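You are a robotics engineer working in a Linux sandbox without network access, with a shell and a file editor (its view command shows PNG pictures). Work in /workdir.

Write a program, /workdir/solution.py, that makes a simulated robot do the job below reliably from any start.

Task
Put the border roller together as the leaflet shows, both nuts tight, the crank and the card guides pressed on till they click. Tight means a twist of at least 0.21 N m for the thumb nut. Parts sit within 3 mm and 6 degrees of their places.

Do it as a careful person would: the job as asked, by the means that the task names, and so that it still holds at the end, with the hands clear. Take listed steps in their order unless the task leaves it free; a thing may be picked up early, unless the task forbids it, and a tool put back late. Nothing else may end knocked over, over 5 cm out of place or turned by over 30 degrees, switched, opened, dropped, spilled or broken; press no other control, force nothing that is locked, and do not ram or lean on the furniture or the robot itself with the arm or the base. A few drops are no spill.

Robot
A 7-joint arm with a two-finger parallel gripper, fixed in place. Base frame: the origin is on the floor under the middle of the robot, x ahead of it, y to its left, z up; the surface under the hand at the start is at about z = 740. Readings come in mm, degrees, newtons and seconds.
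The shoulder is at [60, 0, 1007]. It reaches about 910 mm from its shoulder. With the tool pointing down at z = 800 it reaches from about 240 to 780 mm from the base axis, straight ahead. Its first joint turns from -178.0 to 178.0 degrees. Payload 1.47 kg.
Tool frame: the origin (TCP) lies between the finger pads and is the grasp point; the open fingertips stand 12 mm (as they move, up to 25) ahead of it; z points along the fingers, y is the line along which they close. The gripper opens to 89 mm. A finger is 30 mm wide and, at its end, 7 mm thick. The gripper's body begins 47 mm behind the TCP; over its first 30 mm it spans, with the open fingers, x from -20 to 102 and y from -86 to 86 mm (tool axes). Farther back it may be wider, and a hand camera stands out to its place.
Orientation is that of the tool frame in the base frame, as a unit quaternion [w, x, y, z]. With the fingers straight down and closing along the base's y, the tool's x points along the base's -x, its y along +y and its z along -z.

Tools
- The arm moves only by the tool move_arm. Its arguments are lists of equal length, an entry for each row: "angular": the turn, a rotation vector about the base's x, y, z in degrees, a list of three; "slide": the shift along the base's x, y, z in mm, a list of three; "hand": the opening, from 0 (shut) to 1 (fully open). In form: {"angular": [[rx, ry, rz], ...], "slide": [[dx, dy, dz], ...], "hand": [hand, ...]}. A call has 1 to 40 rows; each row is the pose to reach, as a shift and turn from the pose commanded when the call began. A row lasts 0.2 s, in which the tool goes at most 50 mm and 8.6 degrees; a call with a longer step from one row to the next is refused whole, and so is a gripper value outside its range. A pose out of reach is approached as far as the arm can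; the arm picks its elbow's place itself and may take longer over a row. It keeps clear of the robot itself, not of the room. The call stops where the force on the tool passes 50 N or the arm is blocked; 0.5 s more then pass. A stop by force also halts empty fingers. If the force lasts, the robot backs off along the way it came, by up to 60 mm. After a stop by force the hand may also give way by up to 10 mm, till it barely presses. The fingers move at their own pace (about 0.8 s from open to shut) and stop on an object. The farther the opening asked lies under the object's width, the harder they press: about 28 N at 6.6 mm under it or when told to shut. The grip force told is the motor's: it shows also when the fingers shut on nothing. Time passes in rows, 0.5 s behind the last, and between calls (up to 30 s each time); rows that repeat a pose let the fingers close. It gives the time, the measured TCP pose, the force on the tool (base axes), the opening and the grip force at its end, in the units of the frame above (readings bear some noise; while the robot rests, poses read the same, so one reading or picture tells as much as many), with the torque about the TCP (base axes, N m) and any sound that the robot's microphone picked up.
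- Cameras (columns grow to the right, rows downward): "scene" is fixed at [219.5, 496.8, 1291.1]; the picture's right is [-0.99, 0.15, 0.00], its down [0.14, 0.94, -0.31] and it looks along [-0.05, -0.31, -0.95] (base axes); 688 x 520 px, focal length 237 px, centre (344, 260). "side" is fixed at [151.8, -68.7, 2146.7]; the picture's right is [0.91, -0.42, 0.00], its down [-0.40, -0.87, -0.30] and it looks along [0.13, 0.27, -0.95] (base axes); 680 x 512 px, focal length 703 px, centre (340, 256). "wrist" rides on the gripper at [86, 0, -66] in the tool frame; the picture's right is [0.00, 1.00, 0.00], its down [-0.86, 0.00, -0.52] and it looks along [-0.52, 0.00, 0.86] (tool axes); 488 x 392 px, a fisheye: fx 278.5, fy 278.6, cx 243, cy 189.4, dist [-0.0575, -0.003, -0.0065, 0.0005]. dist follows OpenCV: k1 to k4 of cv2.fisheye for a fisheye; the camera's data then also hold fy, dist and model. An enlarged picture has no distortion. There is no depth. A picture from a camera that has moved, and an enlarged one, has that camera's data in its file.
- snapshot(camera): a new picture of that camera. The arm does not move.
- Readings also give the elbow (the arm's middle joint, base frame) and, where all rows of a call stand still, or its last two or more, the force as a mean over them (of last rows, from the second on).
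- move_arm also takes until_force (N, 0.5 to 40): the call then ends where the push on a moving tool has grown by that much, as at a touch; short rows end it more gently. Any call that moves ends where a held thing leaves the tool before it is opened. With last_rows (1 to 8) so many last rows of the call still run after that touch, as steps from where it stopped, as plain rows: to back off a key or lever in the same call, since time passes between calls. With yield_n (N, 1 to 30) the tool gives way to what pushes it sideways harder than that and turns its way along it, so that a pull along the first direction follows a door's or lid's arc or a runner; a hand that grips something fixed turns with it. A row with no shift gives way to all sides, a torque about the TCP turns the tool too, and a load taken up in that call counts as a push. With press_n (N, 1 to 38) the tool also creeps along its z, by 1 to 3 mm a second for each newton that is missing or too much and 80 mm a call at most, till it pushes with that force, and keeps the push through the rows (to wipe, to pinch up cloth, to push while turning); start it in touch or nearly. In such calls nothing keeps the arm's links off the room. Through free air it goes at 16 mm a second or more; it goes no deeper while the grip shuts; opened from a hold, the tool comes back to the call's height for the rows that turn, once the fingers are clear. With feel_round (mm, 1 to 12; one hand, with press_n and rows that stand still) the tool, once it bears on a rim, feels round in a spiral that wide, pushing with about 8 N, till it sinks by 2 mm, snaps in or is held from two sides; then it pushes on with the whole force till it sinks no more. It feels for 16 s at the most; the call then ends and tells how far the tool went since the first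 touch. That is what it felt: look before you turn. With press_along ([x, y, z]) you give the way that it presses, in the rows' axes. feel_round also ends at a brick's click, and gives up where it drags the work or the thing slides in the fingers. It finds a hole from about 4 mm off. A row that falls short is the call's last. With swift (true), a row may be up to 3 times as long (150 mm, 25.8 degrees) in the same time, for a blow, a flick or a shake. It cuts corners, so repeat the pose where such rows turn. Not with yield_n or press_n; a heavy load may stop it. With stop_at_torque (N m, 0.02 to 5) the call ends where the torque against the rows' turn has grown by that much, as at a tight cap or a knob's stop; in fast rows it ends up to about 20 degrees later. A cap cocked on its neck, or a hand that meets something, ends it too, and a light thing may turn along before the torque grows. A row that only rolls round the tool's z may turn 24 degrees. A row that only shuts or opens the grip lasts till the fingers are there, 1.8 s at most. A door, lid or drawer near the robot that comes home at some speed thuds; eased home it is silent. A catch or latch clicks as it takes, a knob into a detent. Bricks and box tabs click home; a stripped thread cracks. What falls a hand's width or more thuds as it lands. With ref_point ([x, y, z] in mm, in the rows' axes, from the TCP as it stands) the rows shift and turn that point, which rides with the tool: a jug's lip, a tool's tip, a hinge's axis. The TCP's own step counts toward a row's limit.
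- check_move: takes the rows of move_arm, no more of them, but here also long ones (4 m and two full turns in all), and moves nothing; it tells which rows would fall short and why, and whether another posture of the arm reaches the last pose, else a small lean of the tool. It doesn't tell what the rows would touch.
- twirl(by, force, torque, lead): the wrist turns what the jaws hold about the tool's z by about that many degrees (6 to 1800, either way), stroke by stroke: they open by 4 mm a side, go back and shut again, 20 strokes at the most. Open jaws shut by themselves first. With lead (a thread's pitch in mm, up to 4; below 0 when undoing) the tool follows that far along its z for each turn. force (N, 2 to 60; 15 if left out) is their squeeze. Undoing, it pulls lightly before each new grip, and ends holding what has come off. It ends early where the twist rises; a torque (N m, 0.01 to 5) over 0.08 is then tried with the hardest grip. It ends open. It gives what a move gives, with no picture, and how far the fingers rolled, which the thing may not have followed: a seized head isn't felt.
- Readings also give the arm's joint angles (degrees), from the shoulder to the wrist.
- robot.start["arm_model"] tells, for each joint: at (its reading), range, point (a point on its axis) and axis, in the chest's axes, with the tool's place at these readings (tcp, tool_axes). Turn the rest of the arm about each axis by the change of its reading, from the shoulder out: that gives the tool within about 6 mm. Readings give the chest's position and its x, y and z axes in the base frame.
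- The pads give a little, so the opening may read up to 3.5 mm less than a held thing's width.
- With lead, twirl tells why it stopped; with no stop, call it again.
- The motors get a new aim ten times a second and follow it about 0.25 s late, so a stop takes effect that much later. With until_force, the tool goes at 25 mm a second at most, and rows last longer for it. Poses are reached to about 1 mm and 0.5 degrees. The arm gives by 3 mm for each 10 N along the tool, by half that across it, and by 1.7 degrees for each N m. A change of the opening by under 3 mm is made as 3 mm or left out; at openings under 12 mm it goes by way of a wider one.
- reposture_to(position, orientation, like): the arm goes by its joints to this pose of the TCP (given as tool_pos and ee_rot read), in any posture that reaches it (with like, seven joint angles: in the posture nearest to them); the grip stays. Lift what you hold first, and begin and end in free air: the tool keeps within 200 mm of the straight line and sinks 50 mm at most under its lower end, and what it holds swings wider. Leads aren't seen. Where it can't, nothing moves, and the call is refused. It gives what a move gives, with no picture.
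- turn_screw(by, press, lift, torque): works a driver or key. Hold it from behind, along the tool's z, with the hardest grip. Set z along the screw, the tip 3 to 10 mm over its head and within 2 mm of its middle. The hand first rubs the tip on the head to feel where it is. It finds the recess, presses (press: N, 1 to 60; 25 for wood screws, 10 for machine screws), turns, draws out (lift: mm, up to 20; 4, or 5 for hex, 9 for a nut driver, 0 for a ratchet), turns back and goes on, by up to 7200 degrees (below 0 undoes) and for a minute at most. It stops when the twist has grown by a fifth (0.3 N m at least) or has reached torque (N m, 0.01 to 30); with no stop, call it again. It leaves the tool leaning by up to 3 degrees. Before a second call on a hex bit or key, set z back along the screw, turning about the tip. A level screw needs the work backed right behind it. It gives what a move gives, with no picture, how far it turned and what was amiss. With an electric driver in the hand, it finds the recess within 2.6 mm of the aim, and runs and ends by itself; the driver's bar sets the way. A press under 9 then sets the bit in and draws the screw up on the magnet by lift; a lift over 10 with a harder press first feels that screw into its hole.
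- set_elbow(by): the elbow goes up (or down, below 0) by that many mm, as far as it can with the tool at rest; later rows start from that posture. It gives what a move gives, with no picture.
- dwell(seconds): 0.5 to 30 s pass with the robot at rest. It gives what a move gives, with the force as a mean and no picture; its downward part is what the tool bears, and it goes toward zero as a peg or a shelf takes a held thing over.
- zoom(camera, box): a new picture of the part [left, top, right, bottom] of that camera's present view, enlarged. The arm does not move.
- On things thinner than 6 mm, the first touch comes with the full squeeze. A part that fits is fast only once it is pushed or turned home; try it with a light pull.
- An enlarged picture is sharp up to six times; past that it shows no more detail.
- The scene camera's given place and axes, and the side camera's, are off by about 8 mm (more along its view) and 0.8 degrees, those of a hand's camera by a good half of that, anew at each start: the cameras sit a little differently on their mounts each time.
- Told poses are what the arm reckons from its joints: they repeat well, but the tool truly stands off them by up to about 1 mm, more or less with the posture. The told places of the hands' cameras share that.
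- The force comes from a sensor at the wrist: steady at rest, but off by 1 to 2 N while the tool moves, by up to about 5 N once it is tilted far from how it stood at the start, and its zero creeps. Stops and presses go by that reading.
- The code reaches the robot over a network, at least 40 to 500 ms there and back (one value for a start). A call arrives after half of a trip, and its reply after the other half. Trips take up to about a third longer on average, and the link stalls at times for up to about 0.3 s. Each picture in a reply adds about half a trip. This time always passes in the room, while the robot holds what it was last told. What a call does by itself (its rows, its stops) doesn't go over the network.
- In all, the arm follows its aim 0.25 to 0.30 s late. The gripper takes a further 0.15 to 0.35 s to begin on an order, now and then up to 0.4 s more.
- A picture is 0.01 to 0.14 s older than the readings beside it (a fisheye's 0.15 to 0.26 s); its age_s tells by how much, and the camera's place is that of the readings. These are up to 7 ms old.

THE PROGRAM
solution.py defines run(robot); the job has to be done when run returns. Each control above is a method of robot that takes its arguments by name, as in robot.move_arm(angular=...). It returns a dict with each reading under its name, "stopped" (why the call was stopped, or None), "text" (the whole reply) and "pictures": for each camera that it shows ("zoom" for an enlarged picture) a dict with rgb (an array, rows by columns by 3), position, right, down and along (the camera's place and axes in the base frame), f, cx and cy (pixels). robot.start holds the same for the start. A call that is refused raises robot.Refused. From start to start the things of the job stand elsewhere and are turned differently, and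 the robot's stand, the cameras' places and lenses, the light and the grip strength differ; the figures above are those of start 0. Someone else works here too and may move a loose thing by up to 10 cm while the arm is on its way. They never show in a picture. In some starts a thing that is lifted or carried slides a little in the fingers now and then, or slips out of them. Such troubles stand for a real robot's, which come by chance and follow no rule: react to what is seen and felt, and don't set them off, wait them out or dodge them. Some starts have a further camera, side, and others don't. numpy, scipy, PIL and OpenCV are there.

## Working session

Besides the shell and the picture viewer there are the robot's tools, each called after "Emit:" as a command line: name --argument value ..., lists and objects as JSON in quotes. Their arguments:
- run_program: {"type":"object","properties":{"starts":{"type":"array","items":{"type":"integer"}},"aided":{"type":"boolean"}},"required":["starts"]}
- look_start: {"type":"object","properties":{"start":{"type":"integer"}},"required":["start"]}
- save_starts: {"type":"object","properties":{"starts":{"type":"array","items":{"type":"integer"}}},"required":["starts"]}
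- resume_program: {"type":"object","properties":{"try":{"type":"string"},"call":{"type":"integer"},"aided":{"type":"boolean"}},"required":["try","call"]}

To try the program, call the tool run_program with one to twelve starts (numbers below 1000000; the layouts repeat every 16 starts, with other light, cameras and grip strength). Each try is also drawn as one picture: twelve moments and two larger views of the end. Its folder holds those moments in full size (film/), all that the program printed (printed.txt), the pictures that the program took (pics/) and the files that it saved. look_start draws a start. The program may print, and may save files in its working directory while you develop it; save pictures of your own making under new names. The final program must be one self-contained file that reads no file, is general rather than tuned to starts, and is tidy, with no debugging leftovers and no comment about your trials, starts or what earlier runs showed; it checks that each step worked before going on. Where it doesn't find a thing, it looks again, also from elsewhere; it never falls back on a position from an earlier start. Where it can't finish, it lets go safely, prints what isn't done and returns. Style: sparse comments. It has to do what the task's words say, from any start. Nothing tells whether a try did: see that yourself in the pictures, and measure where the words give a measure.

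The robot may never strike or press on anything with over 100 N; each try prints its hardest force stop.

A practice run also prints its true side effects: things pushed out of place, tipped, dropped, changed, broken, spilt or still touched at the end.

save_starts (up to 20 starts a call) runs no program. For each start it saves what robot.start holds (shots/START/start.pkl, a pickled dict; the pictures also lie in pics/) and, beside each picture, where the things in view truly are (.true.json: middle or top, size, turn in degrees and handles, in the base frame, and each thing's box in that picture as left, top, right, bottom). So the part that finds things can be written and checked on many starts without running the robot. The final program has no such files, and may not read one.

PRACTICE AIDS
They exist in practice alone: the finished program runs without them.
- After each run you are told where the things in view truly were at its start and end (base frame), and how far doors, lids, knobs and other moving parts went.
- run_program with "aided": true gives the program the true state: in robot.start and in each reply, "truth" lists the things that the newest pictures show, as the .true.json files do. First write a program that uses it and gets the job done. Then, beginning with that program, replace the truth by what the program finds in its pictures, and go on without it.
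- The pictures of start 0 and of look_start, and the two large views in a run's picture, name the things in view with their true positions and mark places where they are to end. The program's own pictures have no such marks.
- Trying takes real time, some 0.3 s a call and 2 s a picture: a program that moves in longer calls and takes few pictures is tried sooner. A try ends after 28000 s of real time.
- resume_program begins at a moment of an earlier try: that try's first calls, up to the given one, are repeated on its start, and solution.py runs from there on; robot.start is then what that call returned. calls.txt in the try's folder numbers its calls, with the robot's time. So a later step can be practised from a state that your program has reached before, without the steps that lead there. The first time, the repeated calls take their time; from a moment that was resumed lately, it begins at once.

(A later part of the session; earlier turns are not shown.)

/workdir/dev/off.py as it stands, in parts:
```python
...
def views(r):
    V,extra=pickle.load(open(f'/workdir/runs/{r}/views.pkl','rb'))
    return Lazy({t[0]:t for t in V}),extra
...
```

Emit:
run_program --starts '[17,22,23,24,25,26,27,28,36,46]'

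```text
start 17: the program ran to its end; ended at 1286 s after 568 calls; force stops 0; side effects: none; picture: runs/026_start17/film.png
truly, at the start (base frame, mm): roller base middle [376.0, 348.0, 798.0], turned -45.0 degrees; bearing block middle [271.0, 442.0, 759.0], turned -80.0 degrees; bearing block middle [140.0, 609.0, 759.0], turned 59.0 degrees; bearing block middle [67.0, 413.0, 759.0], turned -156.0 degrees; bearing block middle [190.0, 421.0, 759.0], turned -128.0 degrees; pressure pad middle [314.0, 168.0, 750.0], turned -69.0 degrees; pressure pad middle [492.0, 78.0, 750.0], turned 138.0 degrees; plain roller middle [520.0, 138.0, 766.0], turned 45.0 degrees; dotted roller middle [568.0, 175.0, 766.0], turned 45.0 degrees; feed table middle [253.0, 269.0, 766.0], turned 107.0 degrees; exit table middle [53.0, 552.0, 763.0], turned 135.0 degrees; top bridge middle [259.0, 606.0, 752.0], turned -28.0 degrees; card guide middle [611.0, 306.0, 753.0], turned 123.0 degrees; card guide middle [367.0, 467.0, 753.0], turned -69.0 degrees; thumb nut middle [465.0, 21.0, 755.0], turned 161.0 degrees; thumb nut middle [588.0, -19.0, 749.0], turned 74.0 degrees
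truly, at the end (base frame, mm): roller base middle [374.0, 348.0, 798.0], turned -44.0 degrees; bearing block middle [414.0, 310.0, 777.0], turned 136.0 degrees; bearing block middle [414.0, 310.0, 804.0], turned 136.0 degrees; bearing block middle [336.0, 386.0, 777.0], turned 136.0 degrees; bearing block middle [336.0, 386.0, 804.0], turned 135.0 degrees; pressure pad middle [336.0, 386.0, 821.0], turned -44.0 degrees; pressure pad middle [414.0, 310.0, 821.0], turned -44.0 degrees; plain roller middle [375.0, 348.0, 785.0], turned -135.0 degrees; dotted roller middle [380.0, 342.0, 811.0], turned 46.0 degrees; feed table middle [337.0, 309.0, 777.0], turned 136.0 degrees; exit table middle [413.0, 386.0, 777.0], turned -45.0 degrees; top bridge middle [375.0, 348.0, 831.0], turned -44.0 degrees; card guide middle [354.0, 293.0, 803.0], turned 44.0 degrees; card guide middle [320.0, 326.0, 803.0], turned 26.0 degrees; thumb nut middle [426.0, 321.0, 846.0], turned -71.0 degrees; thumb nut middle [323.0, 374.0, 846.0], turned -153.0 degrees
DONE

start 22: the program ran to its end; ended at 1196 s after 551 calls; force stops 0; side effects: none; picture: runs/026_start22/film.png
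truly, at the start (base frame, mm): roller base middle [408.0, -111.0, 798.0], turned -24.0 degrees; bearing block middle [348.0, 86.0, 759.0], turned -9.0 degrees; bearing block middle [435.0, 179.0, 759.0], turned 67.0 degrees; bearing block middle [274.0, 167.0, 759.0], turned -63.0 degrees; bearing block middle [347.0, 164.0, 759.0], turned -169.0 degrees; pressure pad middle [371.0, 21.0, 750.0], turned 95.0 degrees; pressure pad middle [425.0, -440.0, 750.0], turned -83.0 degrees; plain roller middle [392.0, -322.0, 766.0], turned 1.0 degrees; dotted roller middle [452.0, -330.0, 766.0], turned 1.0 degrees; feed table middle [436.0, 78.0, 766.0], turned -87.0 degrees; exit table middle [399.0, 283.0, 766.0], turned -21.0 degrees; top bridge middle [511.0, 169.0, 752.0], turned 84.0 degrees; card guide middle [582.0, -140.0, 753.0], turned 9.0 degrees; card guide middle [517.0, 38.0, 753.0], turned 17.0 degrees; thumb nut middle [307.0, -298.0, 755.0], turned -172.0 degrees; thumb nut middle [478.0, -465.0, 755.0], turned -90.0 degrees
truly, at the end (base frame, mm): roller base middle [408.0, -111.0, 798.0], turned -24.0 degrees; bearing block middle [358.0, -88.0, 777.0], turned -25.0 degrees; bearing block middle [358.0, -88.0, 804.0], turned -24.0 degrees; bearing block middle [459.0, -134.0, 777.0], turned -24.0 degrees; bearing block middle [459.0, -134.0, 804.0], turned 156.0 degrees; pressure pad middle [358.0, -88.0, 821.0], turned -25.0 degrees; pressure pad middle [458.0, -134.0, 821.0], turned -24.0 degrees; plain roller middle [408.0, -111.0, 785.0], turned 65.0 degrees; dotted roller middle [415.0, -114.0, 811.0], turned -114.0 degrees; feed table middle [386.0, -160.0, 777.0], turned 156.0 degrees; exit table middle [430.0, -62.0, 777.0], turned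 156.0 degrees; top bridge middle [408.0, -111.0, 831.0], turned 156.0 degrees; card guide middle [364.0, -150.0, 803.0], turned -26.0 degrees; card guide middle [408.0, -170.0, 803.0], turned -31.0 degrees; thumb nut middle [465.0, -118.0, 846.0], turned -144.0 degrees; thumb nut middle [351.0, -104.0, 846.0], turned 136.0 degrees
DONE

start 23: the program ran to its end; ended at 591 s after 271 calls; force stops 0; side effects: none; picture: runs/026_start23/film.png
truly, at the start (base frame, mm): roller base middle [434.0, 183.0, 798.0], turned 9.0 degrees; bearing block middle [270.0, 246.0, 759.0], turned -45.0 degrees; bearing block middle [388.0, 397.0, 759.0], turned 23.0 degrees; bearing block middle [244.0, 378.0, 759.0], turned -138.0 degrees; bearing block middle [129.0, 365.0, 759.0], turned -125.0 degrees; pressure pad middle [517.0, 39.0, 750.0], turned 84.0 degrees; pressure pad middle [771.0, 55.0, 750.0], turned 156.0 degrees; plain roller middle [615.0, 26.0, 766.0], turned 45.0 degrees; dotted roller middle [663.0, 63.0, 766.0], turned 45.0 degrees; feed table middle [333.0, 325.0, 766.0], turned -45.0 degrees; exit table middle [145.0, 457.0, 763.0], turned 7.0 degrees; top bridge middle [290.0, 517.0, 752.0], turned 65.0 degrees; card guide middle [686.0, 225.0, 753.0], turned -148.0 degrees; card guide middle [540.0, 273.0, 753.0], turned -3.0 degrees; thumb nut middle [614.0, -164.0, 755.0], turned 103.0 degrees; thumb nut middle [672.0, -122.0, 755.0], turned 123.0 degrees
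truly, at the end (base frame, mm): roller base middle [434.0, 183.0, 798.0], turned 9.0 degrees; bearing block middle [488.0, 191.0, 777.0], turned -171.0 degrees; bearing block middle [388.0, 397.0, 759.0], turned 23.0 degrees; bearing block middle [380.0, 173.0, 777.0], turned -171.0 degrees; bearing block middle [129.0, 365.0, 759.0], turned -125.0 degrees; pressure pad middle [517.0, 39.0, 750.0], turned 84.0 degrees; pressure pad middle [771.0, 55.0, 750.0], turned 156.0 degrees; plain roller middle [434.0, 182.0, 785.0], turned -81.0 degrees; dotted roller middle [662.0, 63.0, 766.0], turned 46.0 degrees; feed table middle [447.0, 100.0, 783.0], turned 10.0 degrees; exit table middle [144.0, 457.0, 763.0], turned 7.0 degrees; top bridge middle [290.0, 517.0, 752.0], turned 65.0 degrees; card guide middle [686.0, 224.0, 753.0], turned -69.0 degrees; card guide middle [540.0, 274.0, 753.0], turned 46.0 degrees; thumb nut middle [614.0, -164.0, 755.0], turned 103.0 degrees; thumb nut middle [672.0, -122.0, 755.0], turned 123.0 degrees
FAILED 3 Stuck('no feed table is to be had')

start 24: the program ran to its end; ended at 1593 s after 780 calls; force stops 0; side effects: none; picture: runs/026_start24/film.png
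truly, at the start (base frame, mm): roller base middle [506.0, 274.0, 798.0], turned -43.0 degrees; bearing block middle [404.0, 160.0, 759.0], turned -43.0 degrees; bearing block middle [122.0, 393.0, 759.0], turned -61.0 degrees; bearing block middle [326.0, 564.0, 759.0], turned 72.0 degrees; bearing block middle [206.0, 305.0, 759.0], turned 44.0 degrees; pressure pad middle [555.0, 90.0, 750.0], turned 41.0 degrees; pressure pad middle [742.0, -25.0, 750.0], turned -167.0 degrees; plain roller middle [657.0, 70.0, 766.0], turned 47.0 degrees; dotted roller middle [705.0, 108.0, 766.0], turned 47.0 degrees; feed table middle [352.0, 228.0, 766.0], turned -32.0 degrees; exit table middle [227.0, 393.0, 766.0], turned 70.0 degrees; top bridge middle [397.0, 486.0, 752.0], turned -43.0 degrees; card guide middle [486.0, 145.0, 753.0], turned 110.0 degrees; card guide middle [399.0, 383.0, 753.0], turned 126.0 degrees; thumb nut middle [674.0, -93.0, 755.0], turned 72.0 degrees; thumb nut middle [823.0, 141.0, 755.0], turned 106.0 degrees
truly, at the end (base frame, mm): roller base middle [507.0, 274.0, 798.0], turned -43.0 degrees; bearing block middle [547.0, 236.0, 804.0], turned 137.0 degrees; bearing block middle [467.0, 311.0, 804.0], turned -43.0 degrees; bearing block middle [467.0, 311.0, 777.0], turned -43.0 degrees; bearing block middle [547.0, 237.0, 777.0], turned 137.0 degrees; pressure pad middle [467.0, 311.0, 821.0], turned -43.0 degrees; pressure pad middle [546.0, 236.0, 821.0], turned -43.0 degrees; plain roller middle [508.0, 274.0, 785.0], turned 47.0 degrees; dotted roller middle [512.0, 268.0, 811.0], turned -133.0 degrees; feed table middle [470.0, 235.0, 777.0], turned -43.0 degrees; exit table middle [543.0, 314.0, 777.0], turned 137.0 degrees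; top bridge middle [507.0, 274.0, 831.0], turned -43.0 degrees; card guide middle [452.0, 251.0, 803.0], turned 9.0 degrees; card guide middle [487.0, 218.0, 803.0], turned 4.0 degrees; thumb nut middle [558.0, 249.0, 846.0], turned -24.0 degrees; thumb nut middle [455.0, 299.0, 846.0], turned -55.0 degrees
DONE

start 25: the program ran to its end; ended at 1324 s after 632 calls; force stops 0; side effects: none; picture: runs/026_start25/film.png
truly, at the start (base frame, mm): roller base middle [430.0, 327.0, 798.0], turned -46.0 degrees; bearing block middle [243.0, 286.0, 759.0], turned -98.0 degrees; bearing block middle [145.0, 448.0, 759.0], turned 111.0 degrees; bearing block middle [193.0, 612.0, 759.0], turned -89.0 degrees; bearing block middle [75.0, 431.0, 759.0], turned 70.0 degrees; pressure pad middle [402.0, 121.0, 750.0], turned -83.0 degrees; pressure pad middle [628.0, 8.0, 750.0], turned -152.0 degrees; plain roller middle [570.0, 115.0, 766.0], turned 44.0 degrees; dotted roller middle [619.0, 150.0, 766.0], turned 44.0 degrees; feed table middle [320.0, 222.0, 766.0], turned 137.0 degrees; exit table middle [128.0, 554.0, 763.0], turned 160.0 degrees; top bridge middle [255.0, 411.0, 752.0], turned -13.0 degrees; card guide middle [649.0, 318.0, 753.0], turned -49.0 degrees; card guide middle [640.0, 264.0, 753.0], turned 58.0 degrees; thumb nut middle [570.0, 37.0, 755.0], turned -2.0 degrees; thumb nut middle [743.0, 114.0, 755.0], turned 107.0 degrees
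truly, at the end (base frame, mm): roller base middle [430.0, 327.0, 798.0], turned -46.0 degrees; bearing block middle [393.0, 366.0, 777.0], turned 133.0 degrees; bearing block middle [468.0, 286.0, 804.0], turned -46.0 degrees; bearing block middle [392.0, 366.0, 804.0], turned -47.0 degrees; bearing block middle [468.0, 287.0, 777.0], turned 133.0 degrees; pressure pad middle [392.0, 366.0, 821.0], turned 133.0 degrees; pressure pad middle [469.0, 287.0, 821.0], turned 133.0 degrees; plain roller middle [430.0, 327.0, 785.0], turned 43.0 degrees; dotted roller middle [435.0, 321.0, 811.0], turned -136.0 degrees; feed table middle [391.0, 290.0, 777.0], turned -46.0 degrees; exit table middle [470.0, 364.0, 777.0], turned -46.0 degrees; top bridge middle [430.0, 326.0, 831.0], turned -46.0 degrees; card guide middle [375.0, 307.0, 803.0], turned -175.0 degrees; card guide middle [408.0, 272.0, 803.0], turned 40.0 degrees; thumb nut middle [481.0, 299.0, 846.0], turned 100.0 degrees; thumb nut middle [380.0, 355.0, 846.0], turned 123.0 degrees
DONE

start 26: the program ran to its end; ended at 1418 s after 727 calls; force stops 0; side effects: none; picture: runs/026_start26/film.png
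truly, at the start (base frame, mm): roller base middle [451.0, 383.0, 798.0], turned -46.0 degrees; bearing block middle [407.0, 243.0, 759.0], turned -166.0 degrees; bearing block middle [164.0, 434.0, 759.0], turned -28.0 degrees; bearing block middle [220.0, 666.0, 759.0], turned -20.0 degrees; bearing block middle [115.0, 538.0, 759.0], turned 32.0 degrees; pressure pad middle [290.0, 349.0, 750.0], turned -151.0 degrees; pressure pad middle [655.0, 13.0, 747.0], turned -48.0 degrees; plain roller middle [593.0, 172.0, 766.0], turned 44.0 degrees; dotted roller middle [642.0, 208.0, 766.0], turned 44.0 degrees; feed table middle [343.0, 465.0, 766.0], turned 76.0 degrees; exit table middle [298.0, 545.0, 766.0], turned -125.0 degrees; top bridge middle [369.0, 697.0, 752.0], turned -63.0 degrees; card guide middle [543.0, 333.0, 753.0], turned 142.0 degrees; card guide middle [459.0, 525.0, 753.0], turned -61.0 degrees; thumb nut middle [579.0, 1.0, 755.0], turned -46.0 degrees; thumb nut middle [754.0, 222.0, 755.0], turned -50.0 degrees
truly, at the end (base frame, mm): roller base middle [452.0, 383.0, 798.0], turned -46.0 degrees; bearing block middle [414.0, 423.0, 777.0], turned 135.0 degrees; bearing block middle [413.0, 423.0, 804.0], turned 134.0 degrees; bearing block middle [491.0, 344.0, 777.0], turned -46.0 degrees; bearing block middle [491.0, 344.0, 804.0], turned -46.0 degrees; pressure pad middle [413.0, 423.0, 821.0], turned -45.0 degrees; pressure pad middle [491.0, 344.0, 821.0], turned 134.0 degrees; plain roller middle [452.0, 383.0, 785.0], turned -136.0 degrees; dotted roller middle [457.0, 378.0, 811.0], turned -136.0 degrees; feed table middle [413.0, 346.0, 777.0], turned 134.0 degrees; exit table middle [490.0, 420.0, 777.0], turned 134.0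 degrees; top bridge middle [452.0, 383.0, 831.0], turned -46.0 degrees; card guide middle [396.0, 363.0, 803.0], turned 3.0 degrees; card guide middle [430.0, 329.0, 803.0], turned -100.0 degrees; thumb nut middle [401.0, 411.0, 846.0], turned -84.0 degrees; thumb nut middle [502.0, 356.0, 846.0], turned 117.0 degrees
DONE

start 27: the program ran to its end; ended at 1121 s after 529 calls; force stops 0; side effects: none; picture: runs/026_start27/film.png
truly, at the start (base frame, mm): roller base middle [437.0, 256.0, 798.0], turned 139.0 degrees; bearing block middle [423.0, 401.0, 759.0], turned 166.0 degrees; bearing block middle [162.0, 555.0, 759.0], turned 120.0 degrees; bearing block middle [123.0, 472.0, 759.0], turned -4.0 degrees; bearing block middle [292.0, 466.0, 759.0], turned 128.0 degrees; pressure pad middle [516.0, 185.0, 750.0], turned 153.0 degrees; pressure pad middle [761.0, 174.0, 750.0], turned 60.0 degrees; plain roller middle [585.0, 111.0, 766.0], turned 45.0 degrees; dotted roller middle [633.0, 147.0, 766.0], turned 45.0 degrees; feed table middle [336.0, 356.0, 766.0], turned 20.0 degrees; exit table middle [239.0, 502.0, 766.0], turned 72.0 degrees; top bridge middle [340.0, 537.0, 752.0], turned -45.0 degrees; card guide middle [330.0, 438.0, 753.0], turned 28.0 degrees; card guide middle [555.0, 311.0, 753.0], turned -132.0 degrees; thumb nut middle [653.0, 14.0, 755.0], turned 160.0 degrees; thumb nut middle [536.0, -26.0, 755.0], turned 132.0 degrees
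truly, at the end (base frame, mm): roller base middle [436.0, 256.0, 798.0], turned 139.0 degrees; bearing block middle [395.0, 291.0, 777.0], turned -41.0 degrees; bearing block middle [395.0, 292.0, 804.0], turned -41.0 degrees; bearing block middle [478.0, 220.0, 804.0], turned -41.0 degrees; bearing block middle [478.0, 220.0, 777.0], turned 140.0 degrees; pressure pad middle [478.0, 220.0, 821.0], turned -40.0 degrees; pressure pad middle [394.0, 292.0, 821.0], turned -41.0 degrees; plain roller middle [437.0, 256.0, 785.0], turned -130.0 degrees; dotted roller middle [431.0, 261.0, 811.0], turned 49.0 degrees; feed table middle [472.0, 297.0, 777.0], turned -40.0 degrees; exit table middle [401.0, 214.0, 777.0], turned -41.0 degrees; top bridge middle [437.0, 256.0, 831.0], turned -40.0 degrees; card guide middle [490.0, 281.0, 803.0], turned 10.0 degrees; card guide middle [453.0, 312.0, 803.0], turned 48.0 degrees; thumb nut middle [489.0, 233.0, 846.0], turned -173.0 degrees; thumb nut middle [383.0, 278.0, 846.0], turned -135.0 degrees
DONE

start 28: the program ran to its end; ended at 1318 s after 540 calls; force stops 0; side effects: none; picture: runs/026_start28/film.png
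truly, at the start (base frame, mm): roller base middle [507.0, 203.0, 798.0], turned -143.0 degrees; bearing block middle [430.0, 82.0, 759.0], turned 59.0 degrees; bearing block middle [276.0, 405.0, 759.0], turned -151.0 degrees; bearing block middle [155.0, 313.0, 759.0], turned -38.0 degrees; bearing block middle [193.0, 432.0, 759.0], turned -141.0 degrees; pressure pad middle [231.0, 223.0, 750.0], turned -160.0 degrees; pressure pad middle [695.0, -109.0, 750.0], turned 179.0 degrees; plain roller middle [611.0, 16.0, 766.0], turned 43.0 degrees; dotted roller middle [661.0, 51.0, 766.0], turned 43.0 degrees; feed table middle [331.0, 317.0, 766.0], turned -126.0 degrees; exit table middle [236.0, 488.0, 766.0], turned 78.0 degrees; top bridge middle [406.0, 456.0, 752.0], turned -6.0 degrees; card guide middle [413.0, 157.0, 753.0], turned 71.0 degrees; card guide middle [339.0, 101.0, 753.0], turned 106.0 degrees; thumb nut middle [714.0, 63.0, 755.0], turned 43.0 degrees; thumb nut middle [771.0, -30.0, 755.0], turned -119.0 degrees
truly, at the end (base frame, mm): roller base middle [507.0, 203.0, 798.0], turned -143.0 degrees; bearing block middle [464.0, 171.0, 804.0], turned -142.0 degrees; bearing block middle [552.0, 237.0, 804.0], turned -143.0 degrees; bearing block middle [551.0, 237.0, 777.0], turned 38.0 degrees; bearing block middle [464.0, 170.0, 777.0], turned -142.0 degrees; pressure pad middle [551.0, 237.0, 821.0], turned 38.0 degrees; pressure pad middle [463.0, 170.0, 821.0], turned -143.0 degrees; plain roller middle [508.0, 204.0, 785.0], turned 127.0 degrees; dotted roller middle [501.0, 199.0, 811.0], turned 127.0 degrees; feed table middle [475.0, 246.0, 777.0], turned -142.0 degrees; exit table middle [540.0, 160.0, 777.0], turned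 37.0 degrees; top bridge middle [508.0, 204.0, 831.0], turned 37.0 degrees; card guide middle [456.0, 232.0, 803.0], turned 26.0 degrees; card guide middle [494.0, 261.0, 803.0], turned 47.0 degrees; thumb nut middle [541.0, 250.0, 846.0], turned 10.0 degrees; thumb nut middle [474.0, 157.0, 846.0], turned -150.0 degrees
DONE

start 36: the program ran to its end; ended at 1492 s after 657 calls; force stops 0; side effects: none; picture: runs/026_start36/film.png
truly, at the start (base frame, mm): roller base middle [514.0, 330.0, 798.0], turned -47.0 degrees; bearing block middle [498.0, 165.0, 759.0], turned -134.0 degrees; bearing block middle [218.0, 554.0, 759.0], turned -145.0 degrees; bearing block middle [269.0, 433.0, 759.0], turned 113.0 degrees; bearing block middle [187.0, 483.0, 759.0], turned 57.0 degrees; pressure pad middle [711.0, 307.0, 750.0], turned 18.0 degrees; pressure pad middle [607.0, 60.0, 750.0], turned -173.0 degrees; plain roller middle [651.0, 116.0, 766.0], turned 43.0 degrees; dotted roller middle [701.0, 151.0, 766.0], turned 43.0 degrees; feed table middle [404.0, 410.0, 766.0], turned -146.0 degrees; exit table middle [341.0, 487.0, 766.0], turned 66.0 degrees; top bridge middle [431.0, 621.0, 752.0], turned -143.0 degrees; card guide middle [516.0, 467.0, 753.0], turned -73.0 degrees; card guide middle [452.0, 216.0, 753.0], turned 141.0 degrees; thumb nut middle [828.0, 183.0, 755.0], turned 64.0 degrees; thumb nut middle [627.0, -3.0, 755.0], turned -104.0 degrees
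truly, at the end (base frame, mm): roller base middle [515.0, 331.0, 798.0], turned -47.0 degrees; bearing block middle [477.0, 371.0, 777.0], turned 133.0 degrees; bearing block middle [477.0, 371.0, 804.0], turned -47.0 degrees; bearing block middle [552.0, 291.0, 804.0], turned 133.0 degrees; bearing block middle [552.0, 291.0, 777.0], turned -47.0 degrees; pressure pad middle [477.0, 371.0, 821.0], turned 133.0 degrees; pressure pad middle [552.0, 290.0, 821.0], turned 133.0 degrees; plain roller middle [514.0, 332.0, 785.0], turned 43.0 degrees; dotted roller middle [520.0, 326.0, 811.0], turned 43.0 degrees; feed table middle [475.0, 294.0, 777.0], turned -47.0 degrees; exit table middle [554.0, 367.0, 777.0], turned -47.0 degrees; top bridge middle [515.0, 331.0, 831.0], turned 133.0 degrees; card guide middle [492.0, 276.0, 803.0], turned 30.0 degrees; card guide middle [459.0, 312.0, 803.0], turned 25.0 degrees; thumb nut middle [465.0, 359.0, 846.0], turned -60.0 degrees; thumb nut middle [564.0, 302.0, 846.0], turned 85.0 degrees
DONE

start 46: the program ran to its end; ended at 1327 s after 614 calls; force stops 0; side effects: none; picture: runs/026_start46/film.png
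truly, at the start (base frame, mm): roller base middle [264.0, 445.0, 798.0], turned -48.0 degrees; bearing block middle [274.0, 596.0, 759.0], turned -53.0 degrees; bearing block middle [-6.0, 487.0, 759.0], turned 90.0 degrees; bearing block middle [25.0, 572.0, 759.0], turned 46.0 degrees; bearing block middle [-31.0, 550.0, 759.0], turned 74.0 degrees; pressure pad middle [314.0, 235.0, 750.0], turned -170.0 degrees; pressure pad middle [617.0, 347.0, 750.0], turned 168.0 degrees; plain roller middle [399.0, 230.0, 766.0], turned 42.0 degrees; dotted roller middle [449.0, 264.0, 766.0], turned 42.0 degrees; feed table middle [168.0, 535.0, 766.0], turned -30.0 degrees; exit table middle [-91.0, 632.0, 763.0], turned 101.0 degrees; top bridge middle [95.0, 696.0, 752.0], turned -36.0 degrees; card guide middle [410.0, 528.0, 753.0], turned -46.0 degrees; card guide middle [153.0, 309.0, 753.0], turned 62.0 degrees; thumb nut middle [346.0, 90.0, 755.0], turned -48.0 degrees; thumb nut middle [472.0, 110.0, 755.0], turned 176.0 degrees
truly, at the end (base frame, mm): roller base middle [264.0, 445.0, 798.0], turned -48.0 degrees; bearing block middle [302.0, 405.0, 777.0], turned 132.0 degrees; bearing block middle [302.0, 405.0, 804.0], turned -48.0 degrees; bearing block middle [227.0, 486.0, 777.0], turned 132.0 degrees; bearing block middle [227.0, 486.0, 804.0], turned -48.0 degrees; pressure pad middle [301.0, 404.0, 821.0], turned -48.0 degrees; pressure pad middle [226.0, 486.0, 821.0], turned 132.0 degrees; plain roller middle [264.0, 446.0, 785.0], turned -138.0 degrees; dotted roller middle [269.0, 440.0, 811.0], turned -138.0 degrees; feed table middle [224.0, 409.0, 777.0], turned 132.0 degrees; exit table middle [304.0, 482.0, 777.0], turned -48.0 degrees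; top bridge middle [264.0, 445.0, 831.0], turned -48.0 degrees; card guide middle [208.0, 427.0, 803.0], turned -108.0 degrees; card guide middle [240.0, 392.0, 803.0], turned 58.0 degrees; thumb nut middle [314.0, 416.0, 846.0], turned 56.0 degrees; thumb nut middle [214.0, 475.0, 846.0], turned -124.0 degrees
DONE
```

```bash
cd /workdir/runs && sed -n '/STEP 3/,/Traceback/p' 026_start23/log.txt | cut -c1-170; for s in 17 22 24 25 26 27 28 36 46; do echo == $s $(grep -E "MISHAP|touched|no gr|moved|nudge|stub|on base|REFUSED" 026_start$s/log.txt | sed -E "s/ [0-9]+ \['.*//; s/moved\? .*/moved/; s/nudge .*/nudge/; s/MISHAP the part //" | cut -c1-70 | tr -s ' ' | tr '\n' ';'); done; rm -f /tmp/m.png; python3 - <<'E'
import sys; sys.path.insert(0,'/workdir/dev')
from off import *
V,_=views('026_start23'); print([n for n in V if n>135])
E
```

```text
STEP 3 feed table 135 39
   140 examine feed table [0.91, 0.46, 0.91] (0, 0.00041621881193785554) [333.69 323.94 765.63]
   145 moved? 0.31 [-1.56  0.4  -0.    0.01 -0.01 -0.09]
   149 examine feed table [0.46] (0, 20.244073802236713) [335.82 321.92 764.37]
   156 examine feed table [0.9, 0.9] (0, 0.00045233488577672056) [283.97 391.93 765.63]
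   161 take True lean 0 0.87 [ 0.27 -0.28  0.01 -0.   -0.    0.02] [283.98 392.32 765.63]
   164 gripped 44.1 [-0.03  0.57  0.15  0.06 -0.15  0.05]
   169 STOP move_arm stopped in row 4: the held thing left the tool; the commanded pose is now the measured one [442.6, 129.3, 895.1] 32.8
   169 MISHAP the part slipped out of the fingers 26 ['mount', 'bring', 'feel', 'line', 'rows', 'call']
   174 base 0.63 [-0.3  -0.17  0.05  0.    0.01 -0.21]
Traceback (most recent call last):
== 17 454 moved;
== 22 86 slipped out of the fingers;
== 24 299 moved; 391 moved; 585 on base 0.58 [520.25 289.55 809.55] (1, 9.72503817486788); 648 slipped out of the fingers;
== 25 216 moved; 325 MISHAP the card guide sits badly in the fingers; 429 moved;
== 26 303 MISHAP the card guide is not in its place; 329 on base 0.61 [434.78 336.23 804.77] (0, 0.5927565537123427);
== 27 138 touched 7.36;
== 28
== 36 58 touched 8.81; 106 slipped out of the fingers; 627 slipped out of the fingers;
== 46 193 nudge;
[140, 145, 149, 152, 156, 161, 174, 176, 179, 183, 187, 191, 194, 197, 199, 202, 205, 208, 212, 216, 219, 223, 226, 229, 232, 234, 237, 240, 243, 245, 247, 250, 253, 256, 259, 262, 264, 267, 271]
```

```bash
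cd /workdir/dev; ls -la; wc -l p*.py; cat go.sh mk.sh; cat /tmp/n.py
```

```text
total 268
drwxr-xr-x 3 agent agent  4096 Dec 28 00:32 .
drwxr-xr-x 7 agent agent  4096 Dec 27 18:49 ..
-rw-r--r-- 1 agent agent   278 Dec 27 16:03 H0.pkl
drwxr-xr-x 2 agent agent  4096 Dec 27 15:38 __pycache__
-rw-r--r-- 1 agent agent  2783 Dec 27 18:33 bench.py
-rw-r--r-- 1 agent agent  3858 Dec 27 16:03 bundle.py
-rw-r--r-- 1 agent agent  3626 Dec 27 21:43 dbg.py
-rw-r--r-- 1 agent agent  2418 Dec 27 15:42 dims.py
-rw-r--r-- 1 agent agent   266 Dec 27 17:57 ed.py
-rwxr-xr-x 1 agent agent   266 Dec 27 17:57 go.sh
-rw-r--r-- 1 agent agent  1906 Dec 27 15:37 lib0.py
-rwxr-xr-x 1 agent agent   204 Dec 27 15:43 mk.sh
-rw-r--r-- 1 agent agent   725 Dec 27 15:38 mont.py
-rw-r--r-- 1 agent agent   723 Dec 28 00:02 native.py
-rw-r--r-- 1 agent agent  1745 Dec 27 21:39 off.py
-rw-r--r-- 1 agent agent  7813 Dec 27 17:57 old_p8.txt
-rw-r--r-- 1 agent agent  6424 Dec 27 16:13 old_vis.py
-rw-r--r-- 1 agent agent  8330 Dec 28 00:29 p1_geom.py
-rw-r--r-- 1 agent agent 12062 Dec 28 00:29 p2_parts.py
-rw-r--r-- 1 agent agent 10547 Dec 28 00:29 p3_vis.py
-rw-r--r-- 1 agent agent 10758 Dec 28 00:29 p4_find.py
-rw-r--r-- 1 agent agent  8985 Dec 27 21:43 p5_arm.py
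-rw-r--r-- 1 agent agent 14075 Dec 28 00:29 p6_bench.py
-rw-r--r-- 1 agent agent 22263 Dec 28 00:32 p7_hand.py
-rw-r--r-- 1 agent agent 14930 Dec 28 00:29 p8_job.py
-rw-r--r-- 1 agent agent  2427 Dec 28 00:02 plan.py
-rw-r--r-- 1 agent agent   736 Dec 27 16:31 t_1.py
-rw-r--r-- 1 agent agent  1205 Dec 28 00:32 t_2.py
-rw-r--r-- 1 agent agent   777 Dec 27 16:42 t_3.py
-rw-r--r-- 1 agent agent  3554 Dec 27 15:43 t_collect.py
-rw-r--r-- 1 agent agent  2325 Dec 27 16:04 t_grip.py
-rw-r--r-- 1 agent agent  1680 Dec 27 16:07 t_survey.py
-rw-r--r-- 1 agent agent 41054 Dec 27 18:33 truth.pkl
-rw-r--r-- 1 agent agent  3044 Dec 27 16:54 tune.py
   221 p1_geom.py
   219 p2_parts.py
   205 p3_vis.py
   186 p4_find.py
   197 p5_arm.py
   261 p6_bench.py
   398 p7_hand.py
   326 p8_job.py
    46 plan.py
  2059 total
#!/bin/bash
# go.sh [run step]
cd /workdir/dev
if [ -n "$1" ]; then sed -i "1s/.*/RESUME=('$1',$2)/" t_2.py; grep "STEP $2 " ../runs/$1/log.txt; else sed -i "1s/.*/RESUME=None/" t_2.py; fi
./mk.sh p[1-9]_*.py dbg.py t_2.py; cd /workdir; python3 -c "import solution"
#!/bin/bash
# mk.sh parts... -> solution.py
cd /workdir/dev; python3 - "$@" <<'P'
import sys
open('/workdir/solution.py','w').write('\n\n\n'.join(open(f).read().strip('\n') for f in sys.argv[1:])+'\n')
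P
import sys; sys.path.insert(0,'/workdir/dev')
from off import *
r=sys.argv[1]; want=[int(a) for a in sys.argv[2:]]
V,_=views(r); N=pickle.load(open(f'/workdir/runs/{r}/notes.pkl','rb')); K={k.name:k for k in [*KIT,BASE]}
ims=[]
for n in want:
    items=[(K[name].shape,T) for name,ns,T,tag in N if n in ns]
    ims.append(label(overlay(V[n],items),n))
sheet(ims,min(3,len(ims)),450)
```

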